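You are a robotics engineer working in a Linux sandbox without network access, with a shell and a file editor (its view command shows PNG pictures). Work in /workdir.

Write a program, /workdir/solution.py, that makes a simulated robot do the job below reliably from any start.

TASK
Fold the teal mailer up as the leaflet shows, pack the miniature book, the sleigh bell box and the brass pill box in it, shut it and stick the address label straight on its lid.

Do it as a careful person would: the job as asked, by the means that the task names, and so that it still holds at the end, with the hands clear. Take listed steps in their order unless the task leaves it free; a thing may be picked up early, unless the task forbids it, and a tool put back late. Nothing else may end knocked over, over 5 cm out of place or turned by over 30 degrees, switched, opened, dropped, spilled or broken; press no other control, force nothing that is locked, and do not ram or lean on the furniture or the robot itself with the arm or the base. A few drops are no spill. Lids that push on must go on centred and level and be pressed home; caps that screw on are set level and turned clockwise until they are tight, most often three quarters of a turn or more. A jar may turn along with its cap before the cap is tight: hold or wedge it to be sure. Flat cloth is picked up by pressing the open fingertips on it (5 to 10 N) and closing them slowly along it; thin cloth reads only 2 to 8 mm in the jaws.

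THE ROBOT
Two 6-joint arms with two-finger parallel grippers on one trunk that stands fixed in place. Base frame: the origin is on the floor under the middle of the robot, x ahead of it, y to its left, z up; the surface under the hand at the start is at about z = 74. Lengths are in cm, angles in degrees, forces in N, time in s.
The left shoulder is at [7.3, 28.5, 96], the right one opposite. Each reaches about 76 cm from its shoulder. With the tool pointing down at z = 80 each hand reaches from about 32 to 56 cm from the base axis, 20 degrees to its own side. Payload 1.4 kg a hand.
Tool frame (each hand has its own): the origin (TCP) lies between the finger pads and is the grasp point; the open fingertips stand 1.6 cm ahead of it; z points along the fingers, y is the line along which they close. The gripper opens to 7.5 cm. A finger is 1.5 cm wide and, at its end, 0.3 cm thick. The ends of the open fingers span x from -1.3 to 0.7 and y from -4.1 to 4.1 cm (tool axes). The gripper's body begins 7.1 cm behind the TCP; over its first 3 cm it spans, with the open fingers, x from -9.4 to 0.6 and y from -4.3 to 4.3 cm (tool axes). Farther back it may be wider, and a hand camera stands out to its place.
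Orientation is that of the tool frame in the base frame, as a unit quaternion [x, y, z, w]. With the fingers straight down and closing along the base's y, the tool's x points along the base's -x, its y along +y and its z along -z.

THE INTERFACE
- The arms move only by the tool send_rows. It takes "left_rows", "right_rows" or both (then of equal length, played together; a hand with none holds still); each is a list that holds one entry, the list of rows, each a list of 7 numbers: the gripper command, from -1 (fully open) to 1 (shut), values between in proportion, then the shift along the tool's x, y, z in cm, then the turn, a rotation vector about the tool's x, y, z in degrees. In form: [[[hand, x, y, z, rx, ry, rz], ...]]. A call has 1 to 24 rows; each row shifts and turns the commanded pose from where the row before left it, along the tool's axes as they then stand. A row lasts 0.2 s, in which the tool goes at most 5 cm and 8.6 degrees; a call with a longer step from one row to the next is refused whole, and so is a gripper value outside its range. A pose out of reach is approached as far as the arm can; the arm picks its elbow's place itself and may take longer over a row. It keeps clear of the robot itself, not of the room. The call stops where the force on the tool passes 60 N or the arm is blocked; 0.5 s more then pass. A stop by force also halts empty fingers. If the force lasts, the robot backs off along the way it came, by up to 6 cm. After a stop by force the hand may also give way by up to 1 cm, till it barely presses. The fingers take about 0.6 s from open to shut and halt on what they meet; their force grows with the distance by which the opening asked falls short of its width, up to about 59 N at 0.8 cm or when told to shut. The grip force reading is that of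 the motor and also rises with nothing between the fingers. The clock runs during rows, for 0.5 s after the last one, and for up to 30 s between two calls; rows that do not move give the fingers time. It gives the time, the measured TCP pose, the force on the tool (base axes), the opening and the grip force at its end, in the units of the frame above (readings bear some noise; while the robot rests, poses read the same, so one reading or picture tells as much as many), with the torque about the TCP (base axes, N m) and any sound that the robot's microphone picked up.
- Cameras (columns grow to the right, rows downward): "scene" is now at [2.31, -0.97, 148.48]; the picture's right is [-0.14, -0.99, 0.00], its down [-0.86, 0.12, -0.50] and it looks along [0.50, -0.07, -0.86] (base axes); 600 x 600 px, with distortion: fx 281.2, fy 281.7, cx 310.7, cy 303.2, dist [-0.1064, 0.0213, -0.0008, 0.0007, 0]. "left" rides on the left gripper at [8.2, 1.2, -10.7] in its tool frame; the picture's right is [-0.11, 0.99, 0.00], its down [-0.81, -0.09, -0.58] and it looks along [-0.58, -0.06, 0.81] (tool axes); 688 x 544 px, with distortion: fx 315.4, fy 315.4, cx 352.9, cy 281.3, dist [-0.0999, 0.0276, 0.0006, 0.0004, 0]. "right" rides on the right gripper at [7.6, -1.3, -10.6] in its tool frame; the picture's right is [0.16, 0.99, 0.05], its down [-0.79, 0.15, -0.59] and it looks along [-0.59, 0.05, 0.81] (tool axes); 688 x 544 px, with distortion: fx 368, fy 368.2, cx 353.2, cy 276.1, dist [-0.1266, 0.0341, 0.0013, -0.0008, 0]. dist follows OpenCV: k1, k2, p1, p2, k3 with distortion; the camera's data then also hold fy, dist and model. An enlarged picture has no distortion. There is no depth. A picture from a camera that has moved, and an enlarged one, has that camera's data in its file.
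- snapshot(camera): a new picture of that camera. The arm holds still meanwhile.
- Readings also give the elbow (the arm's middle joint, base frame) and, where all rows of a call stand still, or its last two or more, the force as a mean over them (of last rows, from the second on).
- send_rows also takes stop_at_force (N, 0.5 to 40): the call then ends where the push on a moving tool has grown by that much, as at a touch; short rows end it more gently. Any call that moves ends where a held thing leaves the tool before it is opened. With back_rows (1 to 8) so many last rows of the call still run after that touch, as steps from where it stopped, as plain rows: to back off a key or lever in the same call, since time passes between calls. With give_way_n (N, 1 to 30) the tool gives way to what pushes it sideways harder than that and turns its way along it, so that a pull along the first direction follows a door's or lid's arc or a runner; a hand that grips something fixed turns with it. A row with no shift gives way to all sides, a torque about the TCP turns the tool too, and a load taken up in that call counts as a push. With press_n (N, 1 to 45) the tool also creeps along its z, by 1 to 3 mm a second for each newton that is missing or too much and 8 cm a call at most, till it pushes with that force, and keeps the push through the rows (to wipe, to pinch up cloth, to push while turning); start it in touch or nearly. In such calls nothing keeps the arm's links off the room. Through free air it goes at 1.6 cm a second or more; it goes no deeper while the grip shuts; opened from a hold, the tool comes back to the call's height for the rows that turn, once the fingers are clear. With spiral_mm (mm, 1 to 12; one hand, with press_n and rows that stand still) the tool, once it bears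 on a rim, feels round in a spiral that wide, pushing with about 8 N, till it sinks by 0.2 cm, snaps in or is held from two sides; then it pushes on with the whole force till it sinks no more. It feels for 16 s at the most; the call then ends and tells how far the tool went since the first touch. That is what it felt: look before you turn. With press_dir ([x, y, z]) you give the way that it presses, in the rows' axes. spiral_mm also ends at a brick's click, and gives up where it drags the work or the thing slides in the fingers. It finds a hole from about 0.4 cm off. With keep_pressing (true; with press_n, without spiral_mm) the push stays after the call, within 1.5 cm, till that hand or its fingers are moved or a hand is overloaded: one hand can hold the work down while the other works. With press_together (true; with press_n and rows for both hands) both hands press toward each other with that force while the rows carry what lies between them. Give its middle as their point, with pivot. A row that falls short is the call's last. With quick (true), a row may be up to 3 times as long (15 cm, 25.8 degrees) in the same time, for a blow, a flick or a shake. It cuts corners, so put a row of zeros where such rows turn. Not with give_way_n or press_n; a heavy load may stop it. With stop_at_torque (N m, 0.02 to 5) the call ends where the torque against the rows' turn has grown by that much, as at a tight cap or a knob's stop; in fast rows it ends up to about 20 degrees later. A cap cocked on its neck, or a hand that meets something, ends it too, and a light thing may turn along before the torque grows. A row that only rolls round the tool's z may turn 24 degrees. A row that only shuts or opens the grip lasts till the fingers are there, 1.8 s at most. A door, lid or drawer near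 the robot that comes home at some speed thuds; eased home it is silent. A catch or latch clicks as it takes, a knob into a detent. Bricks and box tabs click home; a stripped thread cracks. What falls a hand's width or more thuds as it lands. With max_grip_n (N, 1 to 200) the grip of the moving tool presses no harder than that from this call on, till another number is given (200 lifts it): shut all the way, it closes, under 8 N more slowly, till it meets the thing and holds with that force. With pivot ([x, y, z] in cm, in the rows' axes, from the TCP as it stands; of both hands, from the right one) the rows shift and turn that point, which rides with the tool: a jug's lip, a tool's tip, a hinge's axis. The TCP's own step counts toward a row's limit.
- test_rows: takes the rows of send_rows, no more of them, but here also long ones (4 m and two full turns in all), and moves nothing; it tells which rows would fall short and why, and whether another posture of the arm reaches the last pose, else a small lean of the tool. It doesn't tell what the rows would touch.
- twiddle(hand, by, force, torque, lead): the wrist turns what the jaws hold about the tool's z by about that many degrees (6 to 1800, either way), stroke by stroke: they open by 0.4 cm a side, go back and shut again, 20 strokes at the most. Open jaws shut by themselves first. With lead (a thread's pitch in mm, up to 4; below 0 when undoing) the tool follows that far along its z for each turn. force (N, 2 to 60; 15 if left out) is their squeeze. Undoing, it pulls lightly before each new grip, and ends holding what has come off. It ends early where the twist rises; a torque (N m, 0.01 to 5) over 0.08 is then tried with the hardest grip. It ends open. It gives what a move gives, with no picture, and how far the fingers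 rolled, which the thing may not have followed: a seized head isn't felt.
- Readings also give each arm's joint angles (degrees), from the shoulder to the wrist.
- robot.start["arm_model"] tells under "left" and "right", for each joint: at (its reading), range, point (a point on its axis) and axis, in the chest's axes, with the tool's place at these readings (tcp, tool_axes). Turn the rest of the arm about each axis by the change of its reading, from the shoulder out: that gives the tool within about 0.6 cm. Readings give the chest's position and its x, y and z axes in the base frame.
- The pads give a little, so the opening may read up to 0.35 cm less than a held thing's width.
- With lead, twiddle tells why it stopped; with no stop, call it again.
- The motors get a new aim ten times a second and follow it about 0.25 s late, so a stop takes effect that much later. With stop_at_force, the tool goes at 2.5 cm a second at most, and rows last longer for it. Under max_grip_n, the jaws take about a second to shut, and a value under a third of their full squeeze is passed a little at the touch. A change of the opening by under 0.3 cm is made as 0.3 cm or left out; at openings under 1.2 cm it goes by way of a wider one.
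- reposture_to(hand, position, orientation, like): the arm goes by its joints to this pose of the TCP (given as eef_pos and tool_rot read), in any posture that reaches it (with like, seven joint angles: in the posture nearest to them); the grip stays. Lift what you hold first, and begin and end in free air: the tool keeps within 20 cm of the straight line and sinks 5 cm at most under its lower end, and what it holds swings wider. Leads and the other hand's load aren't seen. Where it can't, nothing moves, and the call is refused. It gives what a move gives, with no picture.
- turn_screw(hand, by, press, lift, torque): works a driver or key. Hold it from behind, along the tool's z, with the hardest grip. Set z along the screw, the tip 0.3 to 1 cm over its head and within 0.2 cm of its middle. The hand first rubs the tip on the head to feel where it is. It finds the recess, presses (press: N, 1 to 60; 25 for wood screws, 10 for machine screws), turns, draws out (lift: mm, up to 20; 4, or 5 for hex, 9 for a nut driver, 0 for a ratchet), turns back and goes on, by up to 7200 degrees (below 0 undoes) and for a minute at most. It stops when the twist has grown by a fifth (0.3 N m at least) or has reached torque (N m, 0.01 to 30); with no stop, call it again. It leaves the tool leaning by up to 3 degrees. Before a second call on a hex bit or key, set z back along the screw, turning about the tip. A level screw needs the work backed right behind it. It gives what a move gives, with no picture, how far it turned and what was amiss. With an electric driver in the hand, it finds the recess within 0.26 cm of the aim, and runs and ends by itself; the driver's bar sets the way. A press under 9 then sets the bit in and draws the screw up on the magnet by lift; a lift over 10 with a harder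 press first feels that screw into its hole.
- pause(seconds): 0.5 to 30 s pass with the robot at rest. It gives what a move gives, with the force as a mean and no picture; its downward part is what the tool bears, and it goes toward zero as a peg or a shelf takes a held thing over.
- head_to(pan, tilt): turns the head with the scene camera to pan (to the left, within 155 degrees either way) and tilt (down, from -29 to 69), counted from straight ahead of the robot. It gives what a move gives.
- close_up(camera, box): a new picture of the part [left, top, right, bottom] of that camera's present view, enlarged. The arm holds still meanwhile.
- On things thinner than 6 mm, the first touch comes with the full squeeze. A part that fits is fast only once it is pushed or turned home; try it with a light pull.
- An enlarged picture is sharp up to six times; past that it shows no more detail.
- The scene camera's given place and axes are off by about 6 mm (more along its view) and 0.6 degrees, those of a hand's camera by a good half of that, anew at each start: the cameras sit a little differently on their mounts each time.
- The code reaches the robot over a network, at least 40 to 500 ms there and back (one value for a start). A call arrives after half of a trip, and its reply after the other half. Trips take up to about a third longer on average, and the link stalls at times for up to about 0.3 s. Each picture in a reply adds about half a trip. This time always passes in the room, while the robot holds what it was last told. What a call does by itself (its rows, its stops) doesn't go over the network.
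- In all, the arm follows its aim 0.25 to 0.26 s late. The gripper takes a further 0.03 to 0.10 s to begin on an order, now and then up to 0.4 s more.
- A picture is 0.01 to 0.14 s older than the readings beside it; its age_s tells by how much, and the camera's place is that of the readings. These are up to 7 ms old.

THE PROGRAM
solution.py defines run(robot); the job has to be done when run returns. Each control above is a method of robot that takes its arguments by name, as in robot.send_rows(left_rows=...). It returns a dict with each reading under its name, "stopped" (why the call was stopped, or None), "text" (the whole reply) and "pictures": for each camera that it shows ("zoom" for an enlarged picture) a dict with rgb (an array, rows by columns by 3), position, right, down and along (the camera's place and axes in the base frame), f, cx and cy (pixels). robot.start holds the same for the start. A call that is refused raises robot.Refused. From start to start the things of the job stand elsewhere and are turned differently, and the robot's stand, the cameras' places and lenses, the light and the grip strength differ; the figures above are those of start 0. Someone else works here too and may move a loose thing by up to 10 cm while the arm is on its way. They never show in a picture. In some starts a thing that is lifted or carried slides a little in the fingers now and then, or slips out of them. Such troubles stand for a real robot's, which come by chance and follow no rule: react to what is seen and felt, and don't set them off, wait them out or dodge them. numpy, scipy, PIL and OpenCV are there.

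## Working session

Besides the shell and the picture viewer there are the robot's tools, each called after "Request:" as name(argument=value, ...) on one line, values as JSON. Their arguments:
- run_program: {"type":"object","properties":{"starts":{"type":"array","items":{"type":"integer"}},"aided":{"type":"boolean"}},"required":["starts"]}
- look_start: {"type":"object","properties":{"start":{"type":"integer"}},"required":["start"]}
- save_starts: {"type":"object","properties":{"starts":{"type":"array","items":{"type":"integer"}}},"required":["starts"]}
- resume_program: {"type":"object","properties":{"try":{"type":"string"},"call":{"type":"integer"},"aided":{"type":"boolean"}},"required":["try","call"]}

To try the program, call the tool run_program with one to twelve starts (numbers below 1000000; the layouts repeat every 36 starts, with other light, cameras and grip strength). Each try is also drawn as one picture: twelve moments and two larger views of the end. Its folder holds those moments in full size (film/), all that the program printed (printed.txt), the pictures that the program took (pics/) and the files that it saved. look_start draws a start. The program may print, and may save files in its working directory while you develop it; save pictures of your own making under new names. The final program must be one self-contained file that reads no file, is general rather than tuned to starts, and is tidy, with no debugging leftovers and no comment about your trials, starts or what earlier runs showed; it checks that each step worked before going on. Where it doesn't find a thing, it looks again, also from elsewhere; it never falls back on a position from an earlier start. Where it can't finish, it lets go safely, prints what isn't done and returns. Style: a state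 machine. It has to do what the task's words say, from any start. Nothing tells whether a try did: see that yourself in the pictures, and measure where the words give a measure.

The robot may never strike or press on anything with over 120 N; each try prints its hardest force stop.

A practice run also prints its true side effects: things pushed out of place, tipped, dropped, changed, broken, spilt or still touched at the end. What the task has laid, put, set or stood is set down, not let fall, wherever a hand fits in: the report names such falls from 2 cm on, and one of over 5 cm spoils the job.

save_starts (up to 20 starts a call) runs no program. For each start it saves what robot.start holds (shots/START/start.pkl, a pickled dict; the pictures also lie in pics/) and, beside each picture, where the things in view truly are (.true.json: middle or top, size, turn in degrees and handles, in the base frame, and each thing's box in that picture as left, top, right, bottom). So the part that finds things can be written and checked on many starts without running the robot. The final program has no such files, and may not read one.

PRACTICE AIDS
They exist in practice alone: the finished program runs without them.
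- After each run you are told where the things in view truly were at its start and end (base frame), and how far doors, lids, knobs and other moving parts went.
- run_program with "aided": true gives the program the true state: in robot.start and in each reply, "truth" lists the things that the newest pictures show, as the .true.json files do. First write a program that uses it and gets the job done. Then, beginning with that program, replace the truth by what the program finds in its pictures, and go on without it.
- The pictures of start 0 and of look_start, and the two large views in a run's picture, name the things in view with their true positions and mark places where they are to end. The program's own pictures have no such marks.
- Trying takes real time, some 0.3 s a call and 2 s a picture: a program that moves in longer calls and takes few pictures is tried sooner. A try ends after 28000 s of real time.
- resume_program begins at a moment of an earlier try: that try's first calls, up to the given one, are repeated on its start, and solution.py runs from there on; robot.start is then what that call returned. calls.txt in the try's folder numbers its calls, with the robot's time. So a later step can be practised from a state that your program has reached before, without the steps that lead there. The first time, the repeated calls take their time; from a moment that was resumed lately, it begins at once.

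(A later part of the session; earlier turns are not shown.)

```bash
cd /workdir && ls && wc -l src/*.py && cat build.sh && cat src/g_0hand.py
```

```text
all.py
build.sh
cal1.py
cal2.py
cal3.py
cal4.py
dry.py
e.py
exp1.py
exp2.py
exp3.py
geo.py
grid.py
it.py
it2.py
it3.py
k1.py
lay.py
lg
ll
lp.py
lx
mont.py
opt.py
pics
pk.py
po.py
pr.py
probe.py
runs
sag.py
shots
solution.py
src
src_bak_086
src_old
start0
sub.py
t.py
t1.py
t2.py
t3.py
t4.py
t5.py
t6.py
t7.py
te.py
tips.py
top.py
tr.py
vt.py
y0.py
    46 src/a_base.py
    50 src/b_arm.py
   113 src/c_model.py
   293 src/d_rig.py
   382 src/e_vision.py
   174 src/f_job.py
   240 src/g_0hand.py
   292 src/g_fold.py
   111 src/h_pack.py
   140 src/i_lid.py
   140 src/j_label.py
    81 src/k_main.py
    12 src/y_try.py
    71 src/z_dev.py
  2145 total
#!/bin/bash
# build.sh ["run:call[:state[:stop]] ..." [state [stop]]]
cd /workdir
{ cat src/*.py; echo "RESUME, FROM, STOP = '$1', '$2', '$3'"; } > solution.py
python3 -c "import runpy;runpy.run_path('solution.py')"


def sided(side, outward, back, heading=90.0):
    """A hand's orientation in the mailer's frame, given for the right hand and mirrored for the left."""
    return hand((side * outward, back), 90 + side * (heading - 90))


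def pointing(wrist, bulge):
    """The orientation with the wrist in one direction from the fingertips and the bulge toward another."""
    z = -unit(wrist)
    x = -unit(bulge - z * (z @ bulge))
    return np.c_[x, np.cross(z, x), z]


def fingertip(R, toward, opening):
    """The inner corner of the finger that lies farther along a direction."""
    return TIP + np.sign(R[:, 1] @ toward) * opening / 2 * Y


class Crease:
    """Places and directions about one panel's crease, in the mailer's frame."""

    def __init__(self, name, angles, along):
        parent, point, outward, _ = PANELS[name]
        place = folded(angles)[parent]
        self.centre = apply(place, np.array([*point, CARD / 2]) + along * np.abs(np.cross(outward, Z)))
        self.flat, self.up = place[:3, :3] @ outward, place[:3, 2]

    def out(self, angle):
        return polar(1, angle) @ [self.flat, self.up]

    def at(self, angle, radius, lift=0.0):
        return self.centre + radius * self.out(angle) + lift * self.out(angle + 90)


def flipped(room):
    return [(-x, *rest) for x, *rest in room]


# Free space that the hands need beside the mailer, as balls (x, y, z, radius) in its frame.
ROOM_FOR_BACK = [(-25, y, 4, 1.5) for y in (-5, 4)] + [(-34, 0, 10.4, 2.8), (-32, -3, 18, 5), (23, 7, 4.5, 2.6)]
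ROOM_FOR_EARS = [(-24, y, 7, 4) for y in (-14, -6, 6)] + [(-25, 15, 9, 4), (-29, 12, 14, 3)]
ROOM_FOR_FLAP = [(26, y, 1, 1.2) for y in (-2, 2)] + [(32, y, 7, 3.7) for y in (-12, -6, 0, 8)]
ROOM_FOR_PACKING = [(19, y, 1, 3) for y in (-6, 0, 6, 12)]
ROOM_FOR_LID = [(-27, y, 12.5, 3) for y in (2, 8, 14)] + [(-16, y, 3, 3) for y in (-6, 0, 6)]
# Nooks in the blank's edge that take a fingertip: x, y, z and the direction in which each opens.
NOOKS = {s: [(s * x, y, 0, 90 + s * (way - 90)) for x, y, way in
             ((15.7, -6.85, -45), (11.2, 12.65, 22), (15.7, 6.85, 45), (9.5, 23.5, 37))] for s in (-1, 1)}
NOOK_PAIRS = [(NOOKS[-1][1], NOOKS[1][1])] + [(NOOKS[s][0], other) for s in (-1, 1) for other in NOOKS[-s][1:]]


class Handling(Bench):
    """Ways to hold the mailer, to move it about and to get under its flat panels."""

    def station(self, point, R, opening=None, push=(0, 0, 0), spot=TIP):
        """A station that is given in the mailer's frame."""
        return Station(self.mailer.T @ tip_at(point, R, spot), opening, self.mailer.T[:3, :3] @ push)

    def pin(self, arm, point, R, opening=0.0, force=26.0):
        """Presses the mailer onto the table with a hand's fingertips."""
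        point = np.array([*point, CARD][:3])
        for _ in range(3):
            place = self.mailer.T
            self.swing({arm: self.station(point + 6 * Z - 4 * R[:, 2], R, opening)})
            self.look(slide=1.0)
            if apart(place, self.mailer.T)[0] < 1.5:
                break
        self.rig.move({arm: [self.station(point + 1.5 * Z, R)]})
        self.rig.move({arm: [self.station(point, R), self.station(point - 0.025 * force * Z, R, push=-force * Z)]}, 4)

    def withdraw(self, *sides):
        """Takes hands to rest one after the other, first lifting one that pins the mailer."""
        for arm in map(self.arms.get, sides):
            if arm.push[2] < 0:
                self.rig.move({arm: [pose(p=shift) @ arm.aim for shift in (0.6 * Z, 2 * Z, 7 * Z - 4 * arm.aim[:3, 2])]})
            self.rest(arm)

    def work(self, arm, stations, speed):
        """Moves one hand while the other, which pins the mailer, leans against half of its push."""
        other = self.arms[-arm.side]
        braces = [Station(other.aim, None, np.r_[-0.5 * np.asarray(push)[:2], other.push[2]]) for _, _, push in stations]
        self.rig.move({arm: stations, other: braces}, speed)

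    def pry(self, arm, crease, length, R, thrusts, angle):
        """Lifts a flat panel by the friction of a fingertip on its edge, with the least thrust that holds."""
        low, spot = crease.centre * [1, 1, 0] - 0.1 * Z, fingertip(R, crease.flat, 5.5)

        def edge(out, up, inward=0.0, down=0.0):
            return self.station(low + out * crease.flat + up * Z, R, 5.5, -inward * crease.flat - down * Z, spot)

        def lifted(a, out=0.0, inward=0.0, up=0.0):
            return self.station(hinge + (length + out) * crease.out(a), R, 5.5, up * crease.out(a + 90) - inward * crease.out(a), spot)

        def fingertip_now():
            return apply(inv(self.mailer.T) @ arm.pose(), spot)

        for thrust in thrusts:
            self.swing({arm: edge(length + 1.0, 4.0)})
            self.work(arm, [edge(length + 0.9, 0.4), edge(length + 0.8, 0, 0, 1)], 3)
            self.feel('down', arm)
            self.work(arm, [edge(length - 0.2, 0, 2.5, down) for down in (1, 1, 1, 2)], 1.5)
            self.work(arm, [edge(length - 0.2, 0, thrust - 1, down) for down in (3, 3, 2, 1)], 3)
            self.feel('pushed', arm)
            hinge, reached, up = fingertip_now() - length * crease.flat, 0.0, 0.5
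            for _ in range(14):
                self.work(arm, [lifted(reached + 4, 0, thrust, up)] * 2, 3)
                chord = fingertip_now() - hinge
                self.feel(f'up {up:.1f} {reached:.0f}', arm)
                if abs(np.linalg.norm(chord) - length) > 0.8:
                    break
                before, reached = reached, math.degrees(math.atan2(chord[2], chord @ crease.flat))
                up += 0.6 * (reached - before < 6)
                if reached > angle:
                    break
            self.peek(f'pry {reached:.0f}', arm)
            self.work(arm, [lifted(max(0.7 * reached, 30), 0, 0.3 * thrust), lifted(30, 1.5)], 3)
            if reached > 0.8 * angle:
                return
            self.look(slide=1.0)
        raise Trouble("a panel does not come up from the table")

    def clearance(self, room):
        """A function that tells for a place by how much the mailer and the room beside it run into things."""
        places = np.array([*folded(self.mailer.angles).values()])
        rim = [(*apply(places[k], point), 1.2) for point, k in zip(RIM[::5], RIM_PANEL[::5])]
        balls = np.array([ball for ball in rim if math.hypot(*ball[:2]) > 10] + list(room))
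        pillars = [(Boxes([(frame, np.vstack([corners + 99 * Z, corners - 99 * Z]))]),
                    apply(frame, corners)[:, 2].max() - self.table) for frame, corners in self.fixtures.values()]

        def crowding(T):
            overlap = np.max([np.minimum(balls[:, 3] - pillar.gaps(apply(T, balls[:, :3])), 4 * (top + balls[:, 3] - balls[:, 2]))
                              for pillar, top in pillars], axis=0)
            return sum(part.max(initial=0) ** 2 for part in (overlap[balls[:, 0] > 0], overlap[balls[:, 0] <= 0]))

        return crowding

    def best_place(self, ideal, room, yaws=(0,)):
        """The place near an ideal one that leaves the most room."""
        crowding = self.clearance(room)

        def shifted(x, y, yaw):
            return twist([x, y, 0, 0, 0, yaw], ideal[:3, 3]) @ ideal

        return shifted(*min(product(range(0, 4), range(-20, 23), yaws),
                            key=lambda move: crowding(shifted(*move)) + np.square(np.divide(move, (3, 18, 6))).sum()))

    def plan_drag(self, goal, pairs):
        """Chooses a pair of holds, and for each hand the most upright orientation that has room."""
        places = [self.mailer.T, goal]
        obstacles, halfway = [self.obstacles(place=place) for place in places], between(*places, 0.5)

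        def hooks(arm, hold, line):
            swivel = math.degrees(math.atan2(*(apply(halfway, hold[:3]) - arm.kinematics.base)[1::-1]))
            for heading, lean in product(range(-90, 91, 30), (-12, 0, 8, 16, 24, 32)):
                R = turn(Z, swivel) @ hand((-lean, 0), heading)
                merit = min(1.5, np.linalg.norm(line) / 2 - np.abs(unit(line) @ R) @ (10.7, 4, 0))
                if merit > 0:
                    merit = min(merit, *(arm.room(tip_at(apply(place, hold[:3] + lift * Z), R), around)
                                         for place, around in zip(places, obstacles) for lift in (0, 5)))
                    yield merit - 0.03 * abs(lean) - 0.2 * abs(unit(line) @ R[:, 0]), (hold, R)

        plans = []
        for rank, pair in enumerate(pairs):
            holds = sorted(np.array(pair), key=lambda hold: -apply(halfway, hold[:3])[1])
            line = halfway[:3, :3] @ (holds[0] - holds[1])[:3]
            if unit(line)[1] > 0.55:
                merits, chosen = zip(*(max(hooks(arm, hold, line), key=lambda found: found[0])
                                       for arm, hold in zip(self.arms.values(), holds)))
                plans.append((min(merits) + unit(line)[1] - 0.3 * (rank > 0), dict(zip(self.arms.values(), chosen))))
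        if not plans:
            raise Trouble("the mailer offers no hold for both hands")
        log('plan', *[(round(float(m), 1), *[(*h[:2].tolist(), round(math.degrees(math.acos(-R[2, 2] * .999999)))) for h, R in p.values()]) for m, p in sorted(plans, key=lambda p: -p[0])[:1]])
        return max(plans, key=lambda plan: plan[0])[1]

    def drag(self, goal, pairs, squeeze=0.0):
        """Slides the mailer to a place between both hands' fingertips, which skim the table without rubbing on it."""
        start, hooks = self.mailer.T, self.plan_drag(goal, pairs)
        lifts = dict.fromkeys(hooks, 0.0)

        def on(arm, share, out=0.0, lift=0.0, down=0.0):
            (hold, R), T = hooks[arm], between(start, goal, share)
            outward, lowest = T[:3, :3] @ turn(Z, hold[3]) @ X, TIP - np.clip(3 * R[2], -1, 1) * (0.4, 0.2, 0)
            return Station(tip_at(apply(T, hold[:3]) + out * outward + (lift + lifts[arm]) * Z, R, lowest),
                           0.0, -down * Z - squeeze * (out == 0) * outward)

        def both(steps, speed):
            self.rig.move({arm: [on(arm, *step) for step in steps] for arm in hooks}, speed)

        self.swing({arm: on(arm, 0, 1.5, 6) for arm in hooks})
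        both([(0, 1.5, 1.2)], 10)
        both([(0, 1.5, 0), (0, 1.5, -0.4, 1.0)], 2)
        levels = {arm: arm.pose()[2, 3] + 0.05 for arm in hooks}
        lifts.update({arm: levels[arm] - on(arm, 0).pose[2, 3] for arm in hooks})
        log('touch', np.array([*lifts.values()]))
        travel = 0.1 + max(apart(on(arm, 0).pose, on(arm, 1).pose)[0] for arm in hooks)
        shares = np.linspace(0, 1 + 0.3 / travel, math.ceil(travel / 1.5) + 1)
        for step in [(0, 1.5), *zip(shares), (shares[-1],)]:
            both([step], 3)
            log('skim', *[np.r_[(arm.pose() - arm.aim)[:2, 3], arm.pose()[2, 3] - levels[arm], lifts[arm]] for arm in hooks])
            for arm in hooks:
                height = arm.pose()[2, 3] - levels[arm]
                if np.linalg.norm((arm.aim - arm.pose())[:2, 3]) > 0.7:
                    lifts[arm] += 0.1
                    levels[arm] += max(height, 0)
                elif height > 0.13:
                    lifts[arm] -= height - 0.07
        both([(1, 0.6), (1, 1.0, 1.0)], 3)
        both([(1, 1.5, 7)], 12)
        self.mailer.T = goal
        self.rest(*hooks)
        self.look(slide=3)
        log('dragged', goal[:2, 3], rotvec(goal)[2], truth_text())

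    def work_place(self, nearest, span, room):
        """A place nearby, within a span from right to left if it can be, where the mailer faces the robot."""
        self.look()
        x, y = np.clip(apply(self.mailer.T, 5 * Y)[:2] - (5, 0), (nearest, span[0]), (43, span[1]))
        goal = self.best_place(pose(turn(Z, -90), (x, y, self.table)), room, range(-9, 10, 3))
        log('goal', goal[:2, 3], rotvec(goal)[2])
        return goal

    def lies_at(self, goal, slack=1.0):
        return np.divide(apart(self.mailer.T, goal), (1.3, 3.5)).max() < slack

    def place_blank(self):
        """Turns the blank to face the robot, stroke by stroke, and slides it to where it has room."""
        if self.mailer.angles["front"] > 60:
            return self.slide_box((-3, 5), ROOM_FOR_BACK)
        goal, slack = self.work_place(39.5, (-3, 5), ROOM_FOR_BACK), 1.0
        for _ in range(8):
            if self.lies_at(goal, slack):
                return True
            step, askew = goal, apart(self.mailer.T, goal)[1]
            if askew > 40:
                middle = pose(p=5 * Y)
                step = self.best_place(between(self.mailer.T @ middle, goal @ middle, 1 / math.ceil(askew / 40)) @ inv(middle), [])
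            elif self.lies_at(goal, 4):
                slack += 0.5
            self.drag(step, NOOK_PAIRS)
        return False
```

```bash
cd /workdir && cat src/g_fold.py
```

```text
class Folding(Handling):
    """The steps that turn the blank into an open box."""

    def lift_wing(self):
        """Bends the lid's right wing up a little, so that the fingers can take hold of it."""
        arm, wing = self.rig.right, ("wing", 1)
        self.look({"front": (0, 100), "back": (0, 100), wing: (-10, 60)})
        if self.mailer.angles["back"] < 10:
            self.pin(self.rig.left, (-5, 17), hand((-25, -28), 75))
            self.pry(arm, Crease(wing, {}, 19.6), 5.33, turn(Y, 8) @ hand((0, -28), 78), (10, 12.5), 46)
            self.rig.move({arm: [pose(p=4 * Z) @ arm.aim]})
            self.withdraw(-1)
            self.look({wing: (0, 60)}, arms=[arm])
        return max(self.mailer.angles["back"] + 5, self.mailer.angles[wing]) > 15

    def on_wing(self, back, depth=2.3, opening=0.0, push=0.0, tip=0.0):
        """The right hand's station on the lid's wing, with the blank tipped up about its front crease."""
        wing, skew = (np.interp(back + tip, (0, 30, 60, 90, 115, 140), row)
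                      for row in ((29, 27, 20, 10, -2, -16), (-15, -12, -2, 10, 17, 22)))
        places = folded({"back": back, "lid": 3 * push, ("wing", 1): wing + tip / 10})
        tipped = about(-HALF_WIDE * Y, X, tip)
        place = tipped @ places["wing", 1]
        R = place[:3, :3] @ pointing(turn(Z, skew) @ X, Y)
        point, push = apply(place, (14.05 - depth, 18.6, CARD / 2)), push * (tipped @ places["lid"])[:3, 2]
        return max((self.station(point, turn(Z, -swerve) @ R, opening, push) for swerve in range(0, 25, 3)),
                   key=lambda station: min(self.rig.right.joints_for(station.pose)[1], 8))

    def pinch_wing(self, back):
        arm, wing = self.rig.right, ("wing", 1)
        R = (turn(X, back) @ turn(Y, -np.interp(back, (0, 60), (30, 12)))
             @ pointing(turn(Z, np.interp(back, (20, 90), (-15, 10))) @ X, Y))
        edge = Crease(wing, self.mailer.angles, 18.1).at(self.mailer.angles[wing], 5.33, -0.55 - 0.8 * (back > 10))

        def near(depth, opening):
            return self.station(edge + depth * R[:, 2], R, opening, spot=fingertip(R, turn(X, back) @ -Z, opening))

        self.swing({arm: near(-3, 3.0)})
        self.work(arm, [near(-1, 3.0), near(2.2, 3.0)], 3)
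        self.rig.move({arm: [near(2.2, 1.2), *[self.on_wing(back)] * 6]}, 2, max_grip_n=18)
        self.peek('pinched', arm)
        if arm.opening < 0.1:
            raise Trouble("the fingers miss the lid's wing")

    def release_wing(self, back):
        self.rig.move({self.rig.right: [self.on_wing(back, opening=2.5)] * 4 + [self.on_wing(back, -3, 2.5)]}, 6, max_grip_n=200)

    def crease_front(self):
        """Pins the front wall and tips the rest of the blank up by the wing, which leaves the wall a little raised."""
        arm = self.rig.right
        if self.mailer.angles["front"] < 14:
            self.pin(self.rig.left, (-3, -7.8), hand((-25, -10), 65), force=22)
            self.pinch_wing(0)
            top = 42 + 4 * self.attempt
            self.work(arm, [self.on_wing(7 * share, push=1.3 * share, tip=tip)
                            for share, tip in ((0.5, 6), (1, 14), (1, 24), (1, 33), (1, top))], 5)
            self.peek('tipped', arm)
            self.rig.wait(3)
            self.work(arm, [self.on_wing(3, tip=30), self.on_wing(0, tip=20)], 5)
            self.withdraw(-1)
            self.rig.move({arm: [self.on_wing(0, tip=tip) for tip in (10, 0)]}, 5)
            self.release_wing(0)
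            self.withdraw(1)
            self.look({"front": (0, 60), ("wing", 1): (15, 40)}, 3)
        return self.mailer.angles["front"] >= 12

    def raise_front(self):
        arm, crease, R = self.rig.right, Crease("front", {}, 2.5), hand((20, -16), 180)

        def on(a, radius, push=0.0):
            return self.station(crease.at(a, radius, -0.3 * (a > 5)), R, 0.0, push * crease.out(max(a + 90, 135)))

        if self.mailer.angles["front"] <= 68:
            self.pin(self.rig.left, (1, 4.5), hand((-40, -3), 75), force=24)
            self.swing({arm: on(27, 8.1)})
            self.work(arm, [on(15, 7.5), on(1, 7.1), on(1, 6.3)], 4)
            self.work(arm, [on(12, 5.9, 4), on(22, 5.7, 6), *(on(a, 5.4, 6.5) for a in (35, 50, 70)),
                            *(on(a, 5.2, 5 + self.attempt) for a in (90, 105, 120, 130, 141))], 3)
            self.peek('over', arm)
            self.rig.wait(15)
            self.work(arm, [on(a, 5.0) for a in range(140, 59, -20)] + [backed(on(60, 5.0), 5)], 6)
            self.withdraw(1, -1)
            self.look({"front": (0, 110)})
        return self.mailer.angles["front"] > 68

    def raise_back(self):
        arm, back = self.rig.right, max(self.mailer.angles["back"], 0)
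        self.pin(self.rig.left, (-4, -1), hand((-25, -22), 85))
        self.pinch_wing(back)
        self.work(arm, [self.on_wing(max(angle, back), push=2.6) for angle in (8, 20, 30, 45, 60, 78)], 5)
        self.peek(78, arm)
        self.work(arm, [self.on_wing(60, push=1), self.on_wing(max(42, back))], 5)
        self.mailer.angles.update({"back": max(42, back), ("wing", 1): 19})
        self.withdraw(-1)
        self.pin(self.rig.left, (-21.8, -0.6), hand((-17, 0), 0), OPEN, 30)
        self.work(arm, [self.on_wing(max(angle, back), push=2.3) for angle in (55, 70, 85, 100, 115, 128, 139)], 5)
        self.peek(139, arm)
        self.rig.wait(12)
        self.work(arm, [self.on_wing(angle) for angle in (130, 115, 100, 85)], 6)
        self.release_wing(85)
        self.mailer.angles["back"] = 78
        self.withdraw(1, -1)
        self.look({"front": (50, 110), "back": (0, 110), ("wing", 1): (-20, 40)}, 3)
        return self.mailer.angles["back"] > 64

    def push_ear(self, ear, over):
        """Swings an ear to an angle, holds it there and lets it spring back."""
        (kind, s), arm, start = ear, self.arms[ear[1]], self.mailer.angles[ear]
        front = kind == "front ear"
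        crease = Crease(ear, self.mailer.angles, -7.0 if front else 7.0)
        leans = ((40, -12, 98), (55, -8, 120)) if front else ((35, 5, 93), (50, -33, 53))

        def on(angle, gap=0.0, force=0.0, radius=4.3):
            R = sided(s, *(np.interp(angle, (0, 160), pair) for pair in zip(*leans)))
            return self.station(crease.at(angle, radius, -0.6 - gap), R, 0.0, force * crease.out(angle + 90))

        self.swing({arm: raised(on(start, 1.0, radius=8), 3)})
        self.work(arm, [on(start, 1.0), on(start)], 6)
        self.work(arm, [on(angle, force=1.5) for angle in np.linspace(start + 12, over, 8)], 4)
        self.rig.wait(5)
        self.work(arm, [on(angle) for angle in np.linspace(over - 15, 70, 4)] + [backed(on(70), 7)], 7)

    def fold_ears(self, s):
        ears = {("front ear", s): 152, ("back ear", s): 162}
        self.pin(self.arms[-s], (-2.5 * s, -1), sided(-s, 0, -25), 5.0)
        for ear, over in ears.items():
            if self.mailer.angles[ear] < 80:
                self.push_ear(ear, over)
                self.mailer.angles[ear] = 92
        self.withdraw(s, -s)
        self.look({"front": (50, 100), "back": (50, 100), **dict.fromkeys(ears, (0, 130))})
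        return all(self.mailer.angles[ear] >= 80 for ear in ears)

    def behind_flap(self, s, angle, radius=10.3, force=0.0):
        """The shut fingertips' station on a circle about a side flap's lowest crease."""
        crease, R = Crease(("outer", s), {}, -0.3), sided(s, np.interp(angle, (20, 110), (38, 20)), -22)
        return self.station(crease.at(angle, radius), R, 0.0, force * crease.out(angle + 90))

    def look_at_side(self, s):
        self.look({("outer", s): (0, 92), ("top", s): (0, 100), ("inner", s): (0, 110)})

    def lift_flap(self, s):
        """Pries up a side flap's outer half and gets the fingertips under it, while the other hand pins."""
        arm, on, angles = self.arms[s], partial(self.behind_flap, s), self.mailer.angles
        if 2 * angles["outer", s] + angles["top", s] + angles["inner", s] < 20:
            self.pry(arm, Crease(("top", s), {}, -0.4), 6.67, sided(s, 10, -2), (5.5, 7, 9), 50)
        else:
            self.swing({arm: on(20, 16.5)})
        self.work(arm, [on(15, 15.5), on(2, 14.2), on(2.5, 11.8), on(10, 10.5, 1.5)], 5)
        self.work(arm, [on(angle, force=1.5) for angle in (20, 35, 50)], 4)

    def press_ears(self, s):
        """Stands the front and back walls upright by pressing down on the two ears of one side."""
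        arm, ears = self.arms[s], [("front ear", s), ("back ear", s)]
        start = {name: self.mailer.angles[name] for name in ("front", "back")}

        def spots(share, along):
            places = folded({**self.mailer.angles, **{name: a + share * (87 - a) for name, a in start.items()}})
            x, y = np.array([12.42, 11.76]) + along * np.array([2.48, -1.36])
            return [apply(places[ear], (s * x, way * y, CARD / 2)) for ear, way in zip(ears, (-1, 1))]

        along = next(t for t in np.arange(0.3, 1, 0.02) if np.linalg.norm(np.subtract(*spots(0, t))) < 7.6)

        def on(share, lift=0.0, force=0.0):
            near, far = spots(share, along)
            R = sided(s, 18, 0, 180)
            R = turn(np.cross(Y, unit(far - near)), 57.3) @ R
            return self.station((near + far) / 2 + (lift - 0.025 * force) * Z, R, np.linalg.norm(far - near) - 0.25, -force * Z)

        self.swing({arm: on(0, 7)})
        self.rig.move({arm: [on(0, 1.0)]})
        self.rig.move({arm: [on(0), *(on(share, 0, 9 + 5 * share) for share in np.linspace(0, 1, 8))]}, 2)
        self.peek('pressed', arm)
        self.look({"front": (60, 100), "back": (60, 100)}, arms=self.arms.values())
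        if not all(80 < self.mailer.angles[name] < 95 for name in start):
            raise Trouble("the front and back walls do not stand upright")

    def roll_side(self, s):
        """Stands a side wall up and rolls its inner half over the ears, while the other hand holds the mailer."""
        arm, self.rig.clicks = self.arms[s], 0

        def rolling(angle, lean, gap=9.0):
            top, radius = min(angle * 0.7, 90), np.interp(angle, (62, 80, 135, 162), (3.6, 2.2, 2.2, 5.0))
            force = 11 / (radius + ROLL)
            roll = Crease(("inner", s), {("outer", s): 89, ("top", s): top}, -0.3)
            point, R = roll.at(angle - top, radius, -0.15), sided(s, lean, -25)
            opening = min(OPEN, (HALF_LONG + CARD / 2 + gap - s * point[0]) / math.cos(math.radians(lean)))
            return self.station(point, R, opening, force * roll.out(angle - top + 90) * [angle < 90, 1, 1], fingertip(R, -s * X, opening))

        def gathering(angle, force=0.0):
            crease, R = Crease(("outer", s), {}, -0.3), sided(s, np.interp(angle, (40, 89), (45, 18)), -25)
            return self.station(crease.at(angle, 5.0, -0.2), R, OPEN, force * crease.out(angle + 90), fingertip(R, s * X, OPEN))

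        def pinching(opening, lean, down=0.0):
            R = sided(s, -lean, -25)
            return self.station((9.0 * s, -0.3, 2.2), R, opening, 0.1 * lean * s * X - down * Z, fingertip(R, -s * X, max(opening, 1.2)))

        if self.curled(s):
            start = self.mailer.angles["outer", s]
            self.swing({arm: raised(gathering(start - 25), 7)})
            self.work(arm, [gathering(start - 25), gathering(start - 5)], 6)
            self.work(arm, [gathering(angle, 2.5) for angle in np.linspace(start + 5, 89, 4)], 3)
        else:
            self.work(arm, [self.behind_flap(s, angle, force=force) for angle, force in ((60, 0), (80, 0.7), (95, 1), (108, 1.2))], 4)
            self.work(arm, [rolling(62, 15)], 1.5)
            self.work(arm, [rolling(80, 14), rolling(95, 12)], 3)
        self.peek('rolling', arm)
        self.work(arm, [rolling(105, 10, 0), rolling(120, 7, 0), rolling(135, 4, 0.1), rolling(150, 1, 0.2),
                        *[rolling(162, 0, 0.3)] * 3], 2)
        for force in (24, 36, 50):
            self.rig.move({arm: [pinching(0.0, 3)] * 8}, 1, max_grip_n=force)
            self.peek('squeezed', arm)
            if arm.opening < 1.3:
                break
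        else:
            raise Trouble("a side wall does not roll over")
        self.mailer.angles.update({"front": 89, "back": 90, ("outer", s): 90, ("top", s): 90, ("inner", s): 90,
                                   ("front ear", s): 90, ("back ear", s): 90})
        self.rig.move({arm: [pinching(0.0, 6, 7)] * 6 + [pinching(0.0, 9, 7)] * 6}, 2)
        self.rig.move({arm: [pinching(1.4, 9, 7)] * 3}, 2)
        self.rig.move({arm: [pinching(1.7, 9, 4)] * 2 + [pinching(2.2, 8), self.on_wall(s, 5.0, 2.0), backed(self.on_wall(s, OPEN, 8), 4)]}, 5, max_grip_n=200)
        self.peek('released', arm)
        self.withdraw(s, -s)

    def curled(self, s):
        return self.mailer.angles["top", s] + self.mailer.angles["inner", s] > 70

    def first_side(self):
        arm = self.rig.right
        self.look({(ear, s): (70, 120) for ear in ("front ear", "back ear") for s in (-1, 1)})
        self.look_at_side(1)
        if not self.curled(1):
            self.pin(self.rig.left, (-2, -0.5), sided(-1, 20, -25))
            self.lift_flap(1)
            self.work(arm, [self.behind_flap(1, angle, force=1.5) for angle in (65, 80, 95)], 4)
            self.work(arm, [self.behind_flap(1, angle) for angle in (80, 60, 40)], 8)
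            self.withdraw(-1)
        self.look({"front": (50, 100), "back": (50, 100), ("outer", 1): (0, 90), ("top", 1): (0, 100)})
        self.press_ears(-1)
        self.roll_side(1)
        return self.seat(1)

    def second_side(self):
        self.look_at_side(-1)
        self.pin(self.rig.right, (5.5, -0.5), sided(1, 10, -23))
        if not self.curled(-1):
            self.lift_flap(-1)
        self.roll_side(-1)
        return self.seat(-1)

    def seat(self, s):
        """Presses a rolled wall down so that its tabs go through the floor; tells whether they hold."""
        def top(along, z, force=0):
            return self.station((s * 9.25, along, z), sided(s, -3, -20, 180), 0.0, -force * Z)

        self.look()
        self.swing({self.arms[s]: top(-0.3, 12)})
        self.rig.move({self.arms[s]: [top(-0.3, 7.4)]})
        self.rig.move({self.arms[s]: [top(-0.3, 6.5, 10)] * 3 + [top(-0.3, 6.1, 22)] * 5}, 2)
        self.rig.move({self.arms[s]: [top(-0.3, 6.7), top(-0.3, 11)]})
        self.withdraw(s)
        self.look_at_side(s)
        log('clicks', self.rig.clicks)
        angles = self.mailer.angles
        if self.rig.clicks < 2 and (angles["outer", s] < 82 or angles["top", s] + angles["inner", s] < 170):
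            return False
        angles.update({("outer", s): 90, ("top", s): 93, ("inner", s): 86})
        return True

    def on_wall(self, s, opening, height=3.0):
        """A hand's station astride the finished wall of its side."""
        return self.station((s * EAR_X, -0.3, height), sided(s, 0, -25), opening)

    def slide_box(self, span, room):
        """Takes the box by its front wall and slides it, facing the robot, to where it has room."""
        arm, goal = self.rig.right, self.work_place(40.5, span, room)
        angle = min(self.mailer.angles["front"], 90)

        def on(opening, height=3.4):
            return self.station(Crease("front", {}, 3.5).at(angle, height), turn(X, 90 - angle) @ sided(1, 20, 0, 180), opening)

        if not self.lies_at(goal, 1.2):
            self.swing({arm: on(4.5, 11)})
            self.rig.move({arm: [on(4.5)]}, 6)
            self.rig.move({arm: [on(0.0)] * 8}, max_grip_n=22)
            self.mailer.T = goal
            self.rig.move({arm: [on(0.0)] * 4}, 5)
            self.rig.move({arm: [on(4.0)] * 5 + [on(4.0, 11)]}, max_grip_n=200)
            self.withdraw(1)
            self.look()
        return self.lies_at(goal, 2)
```

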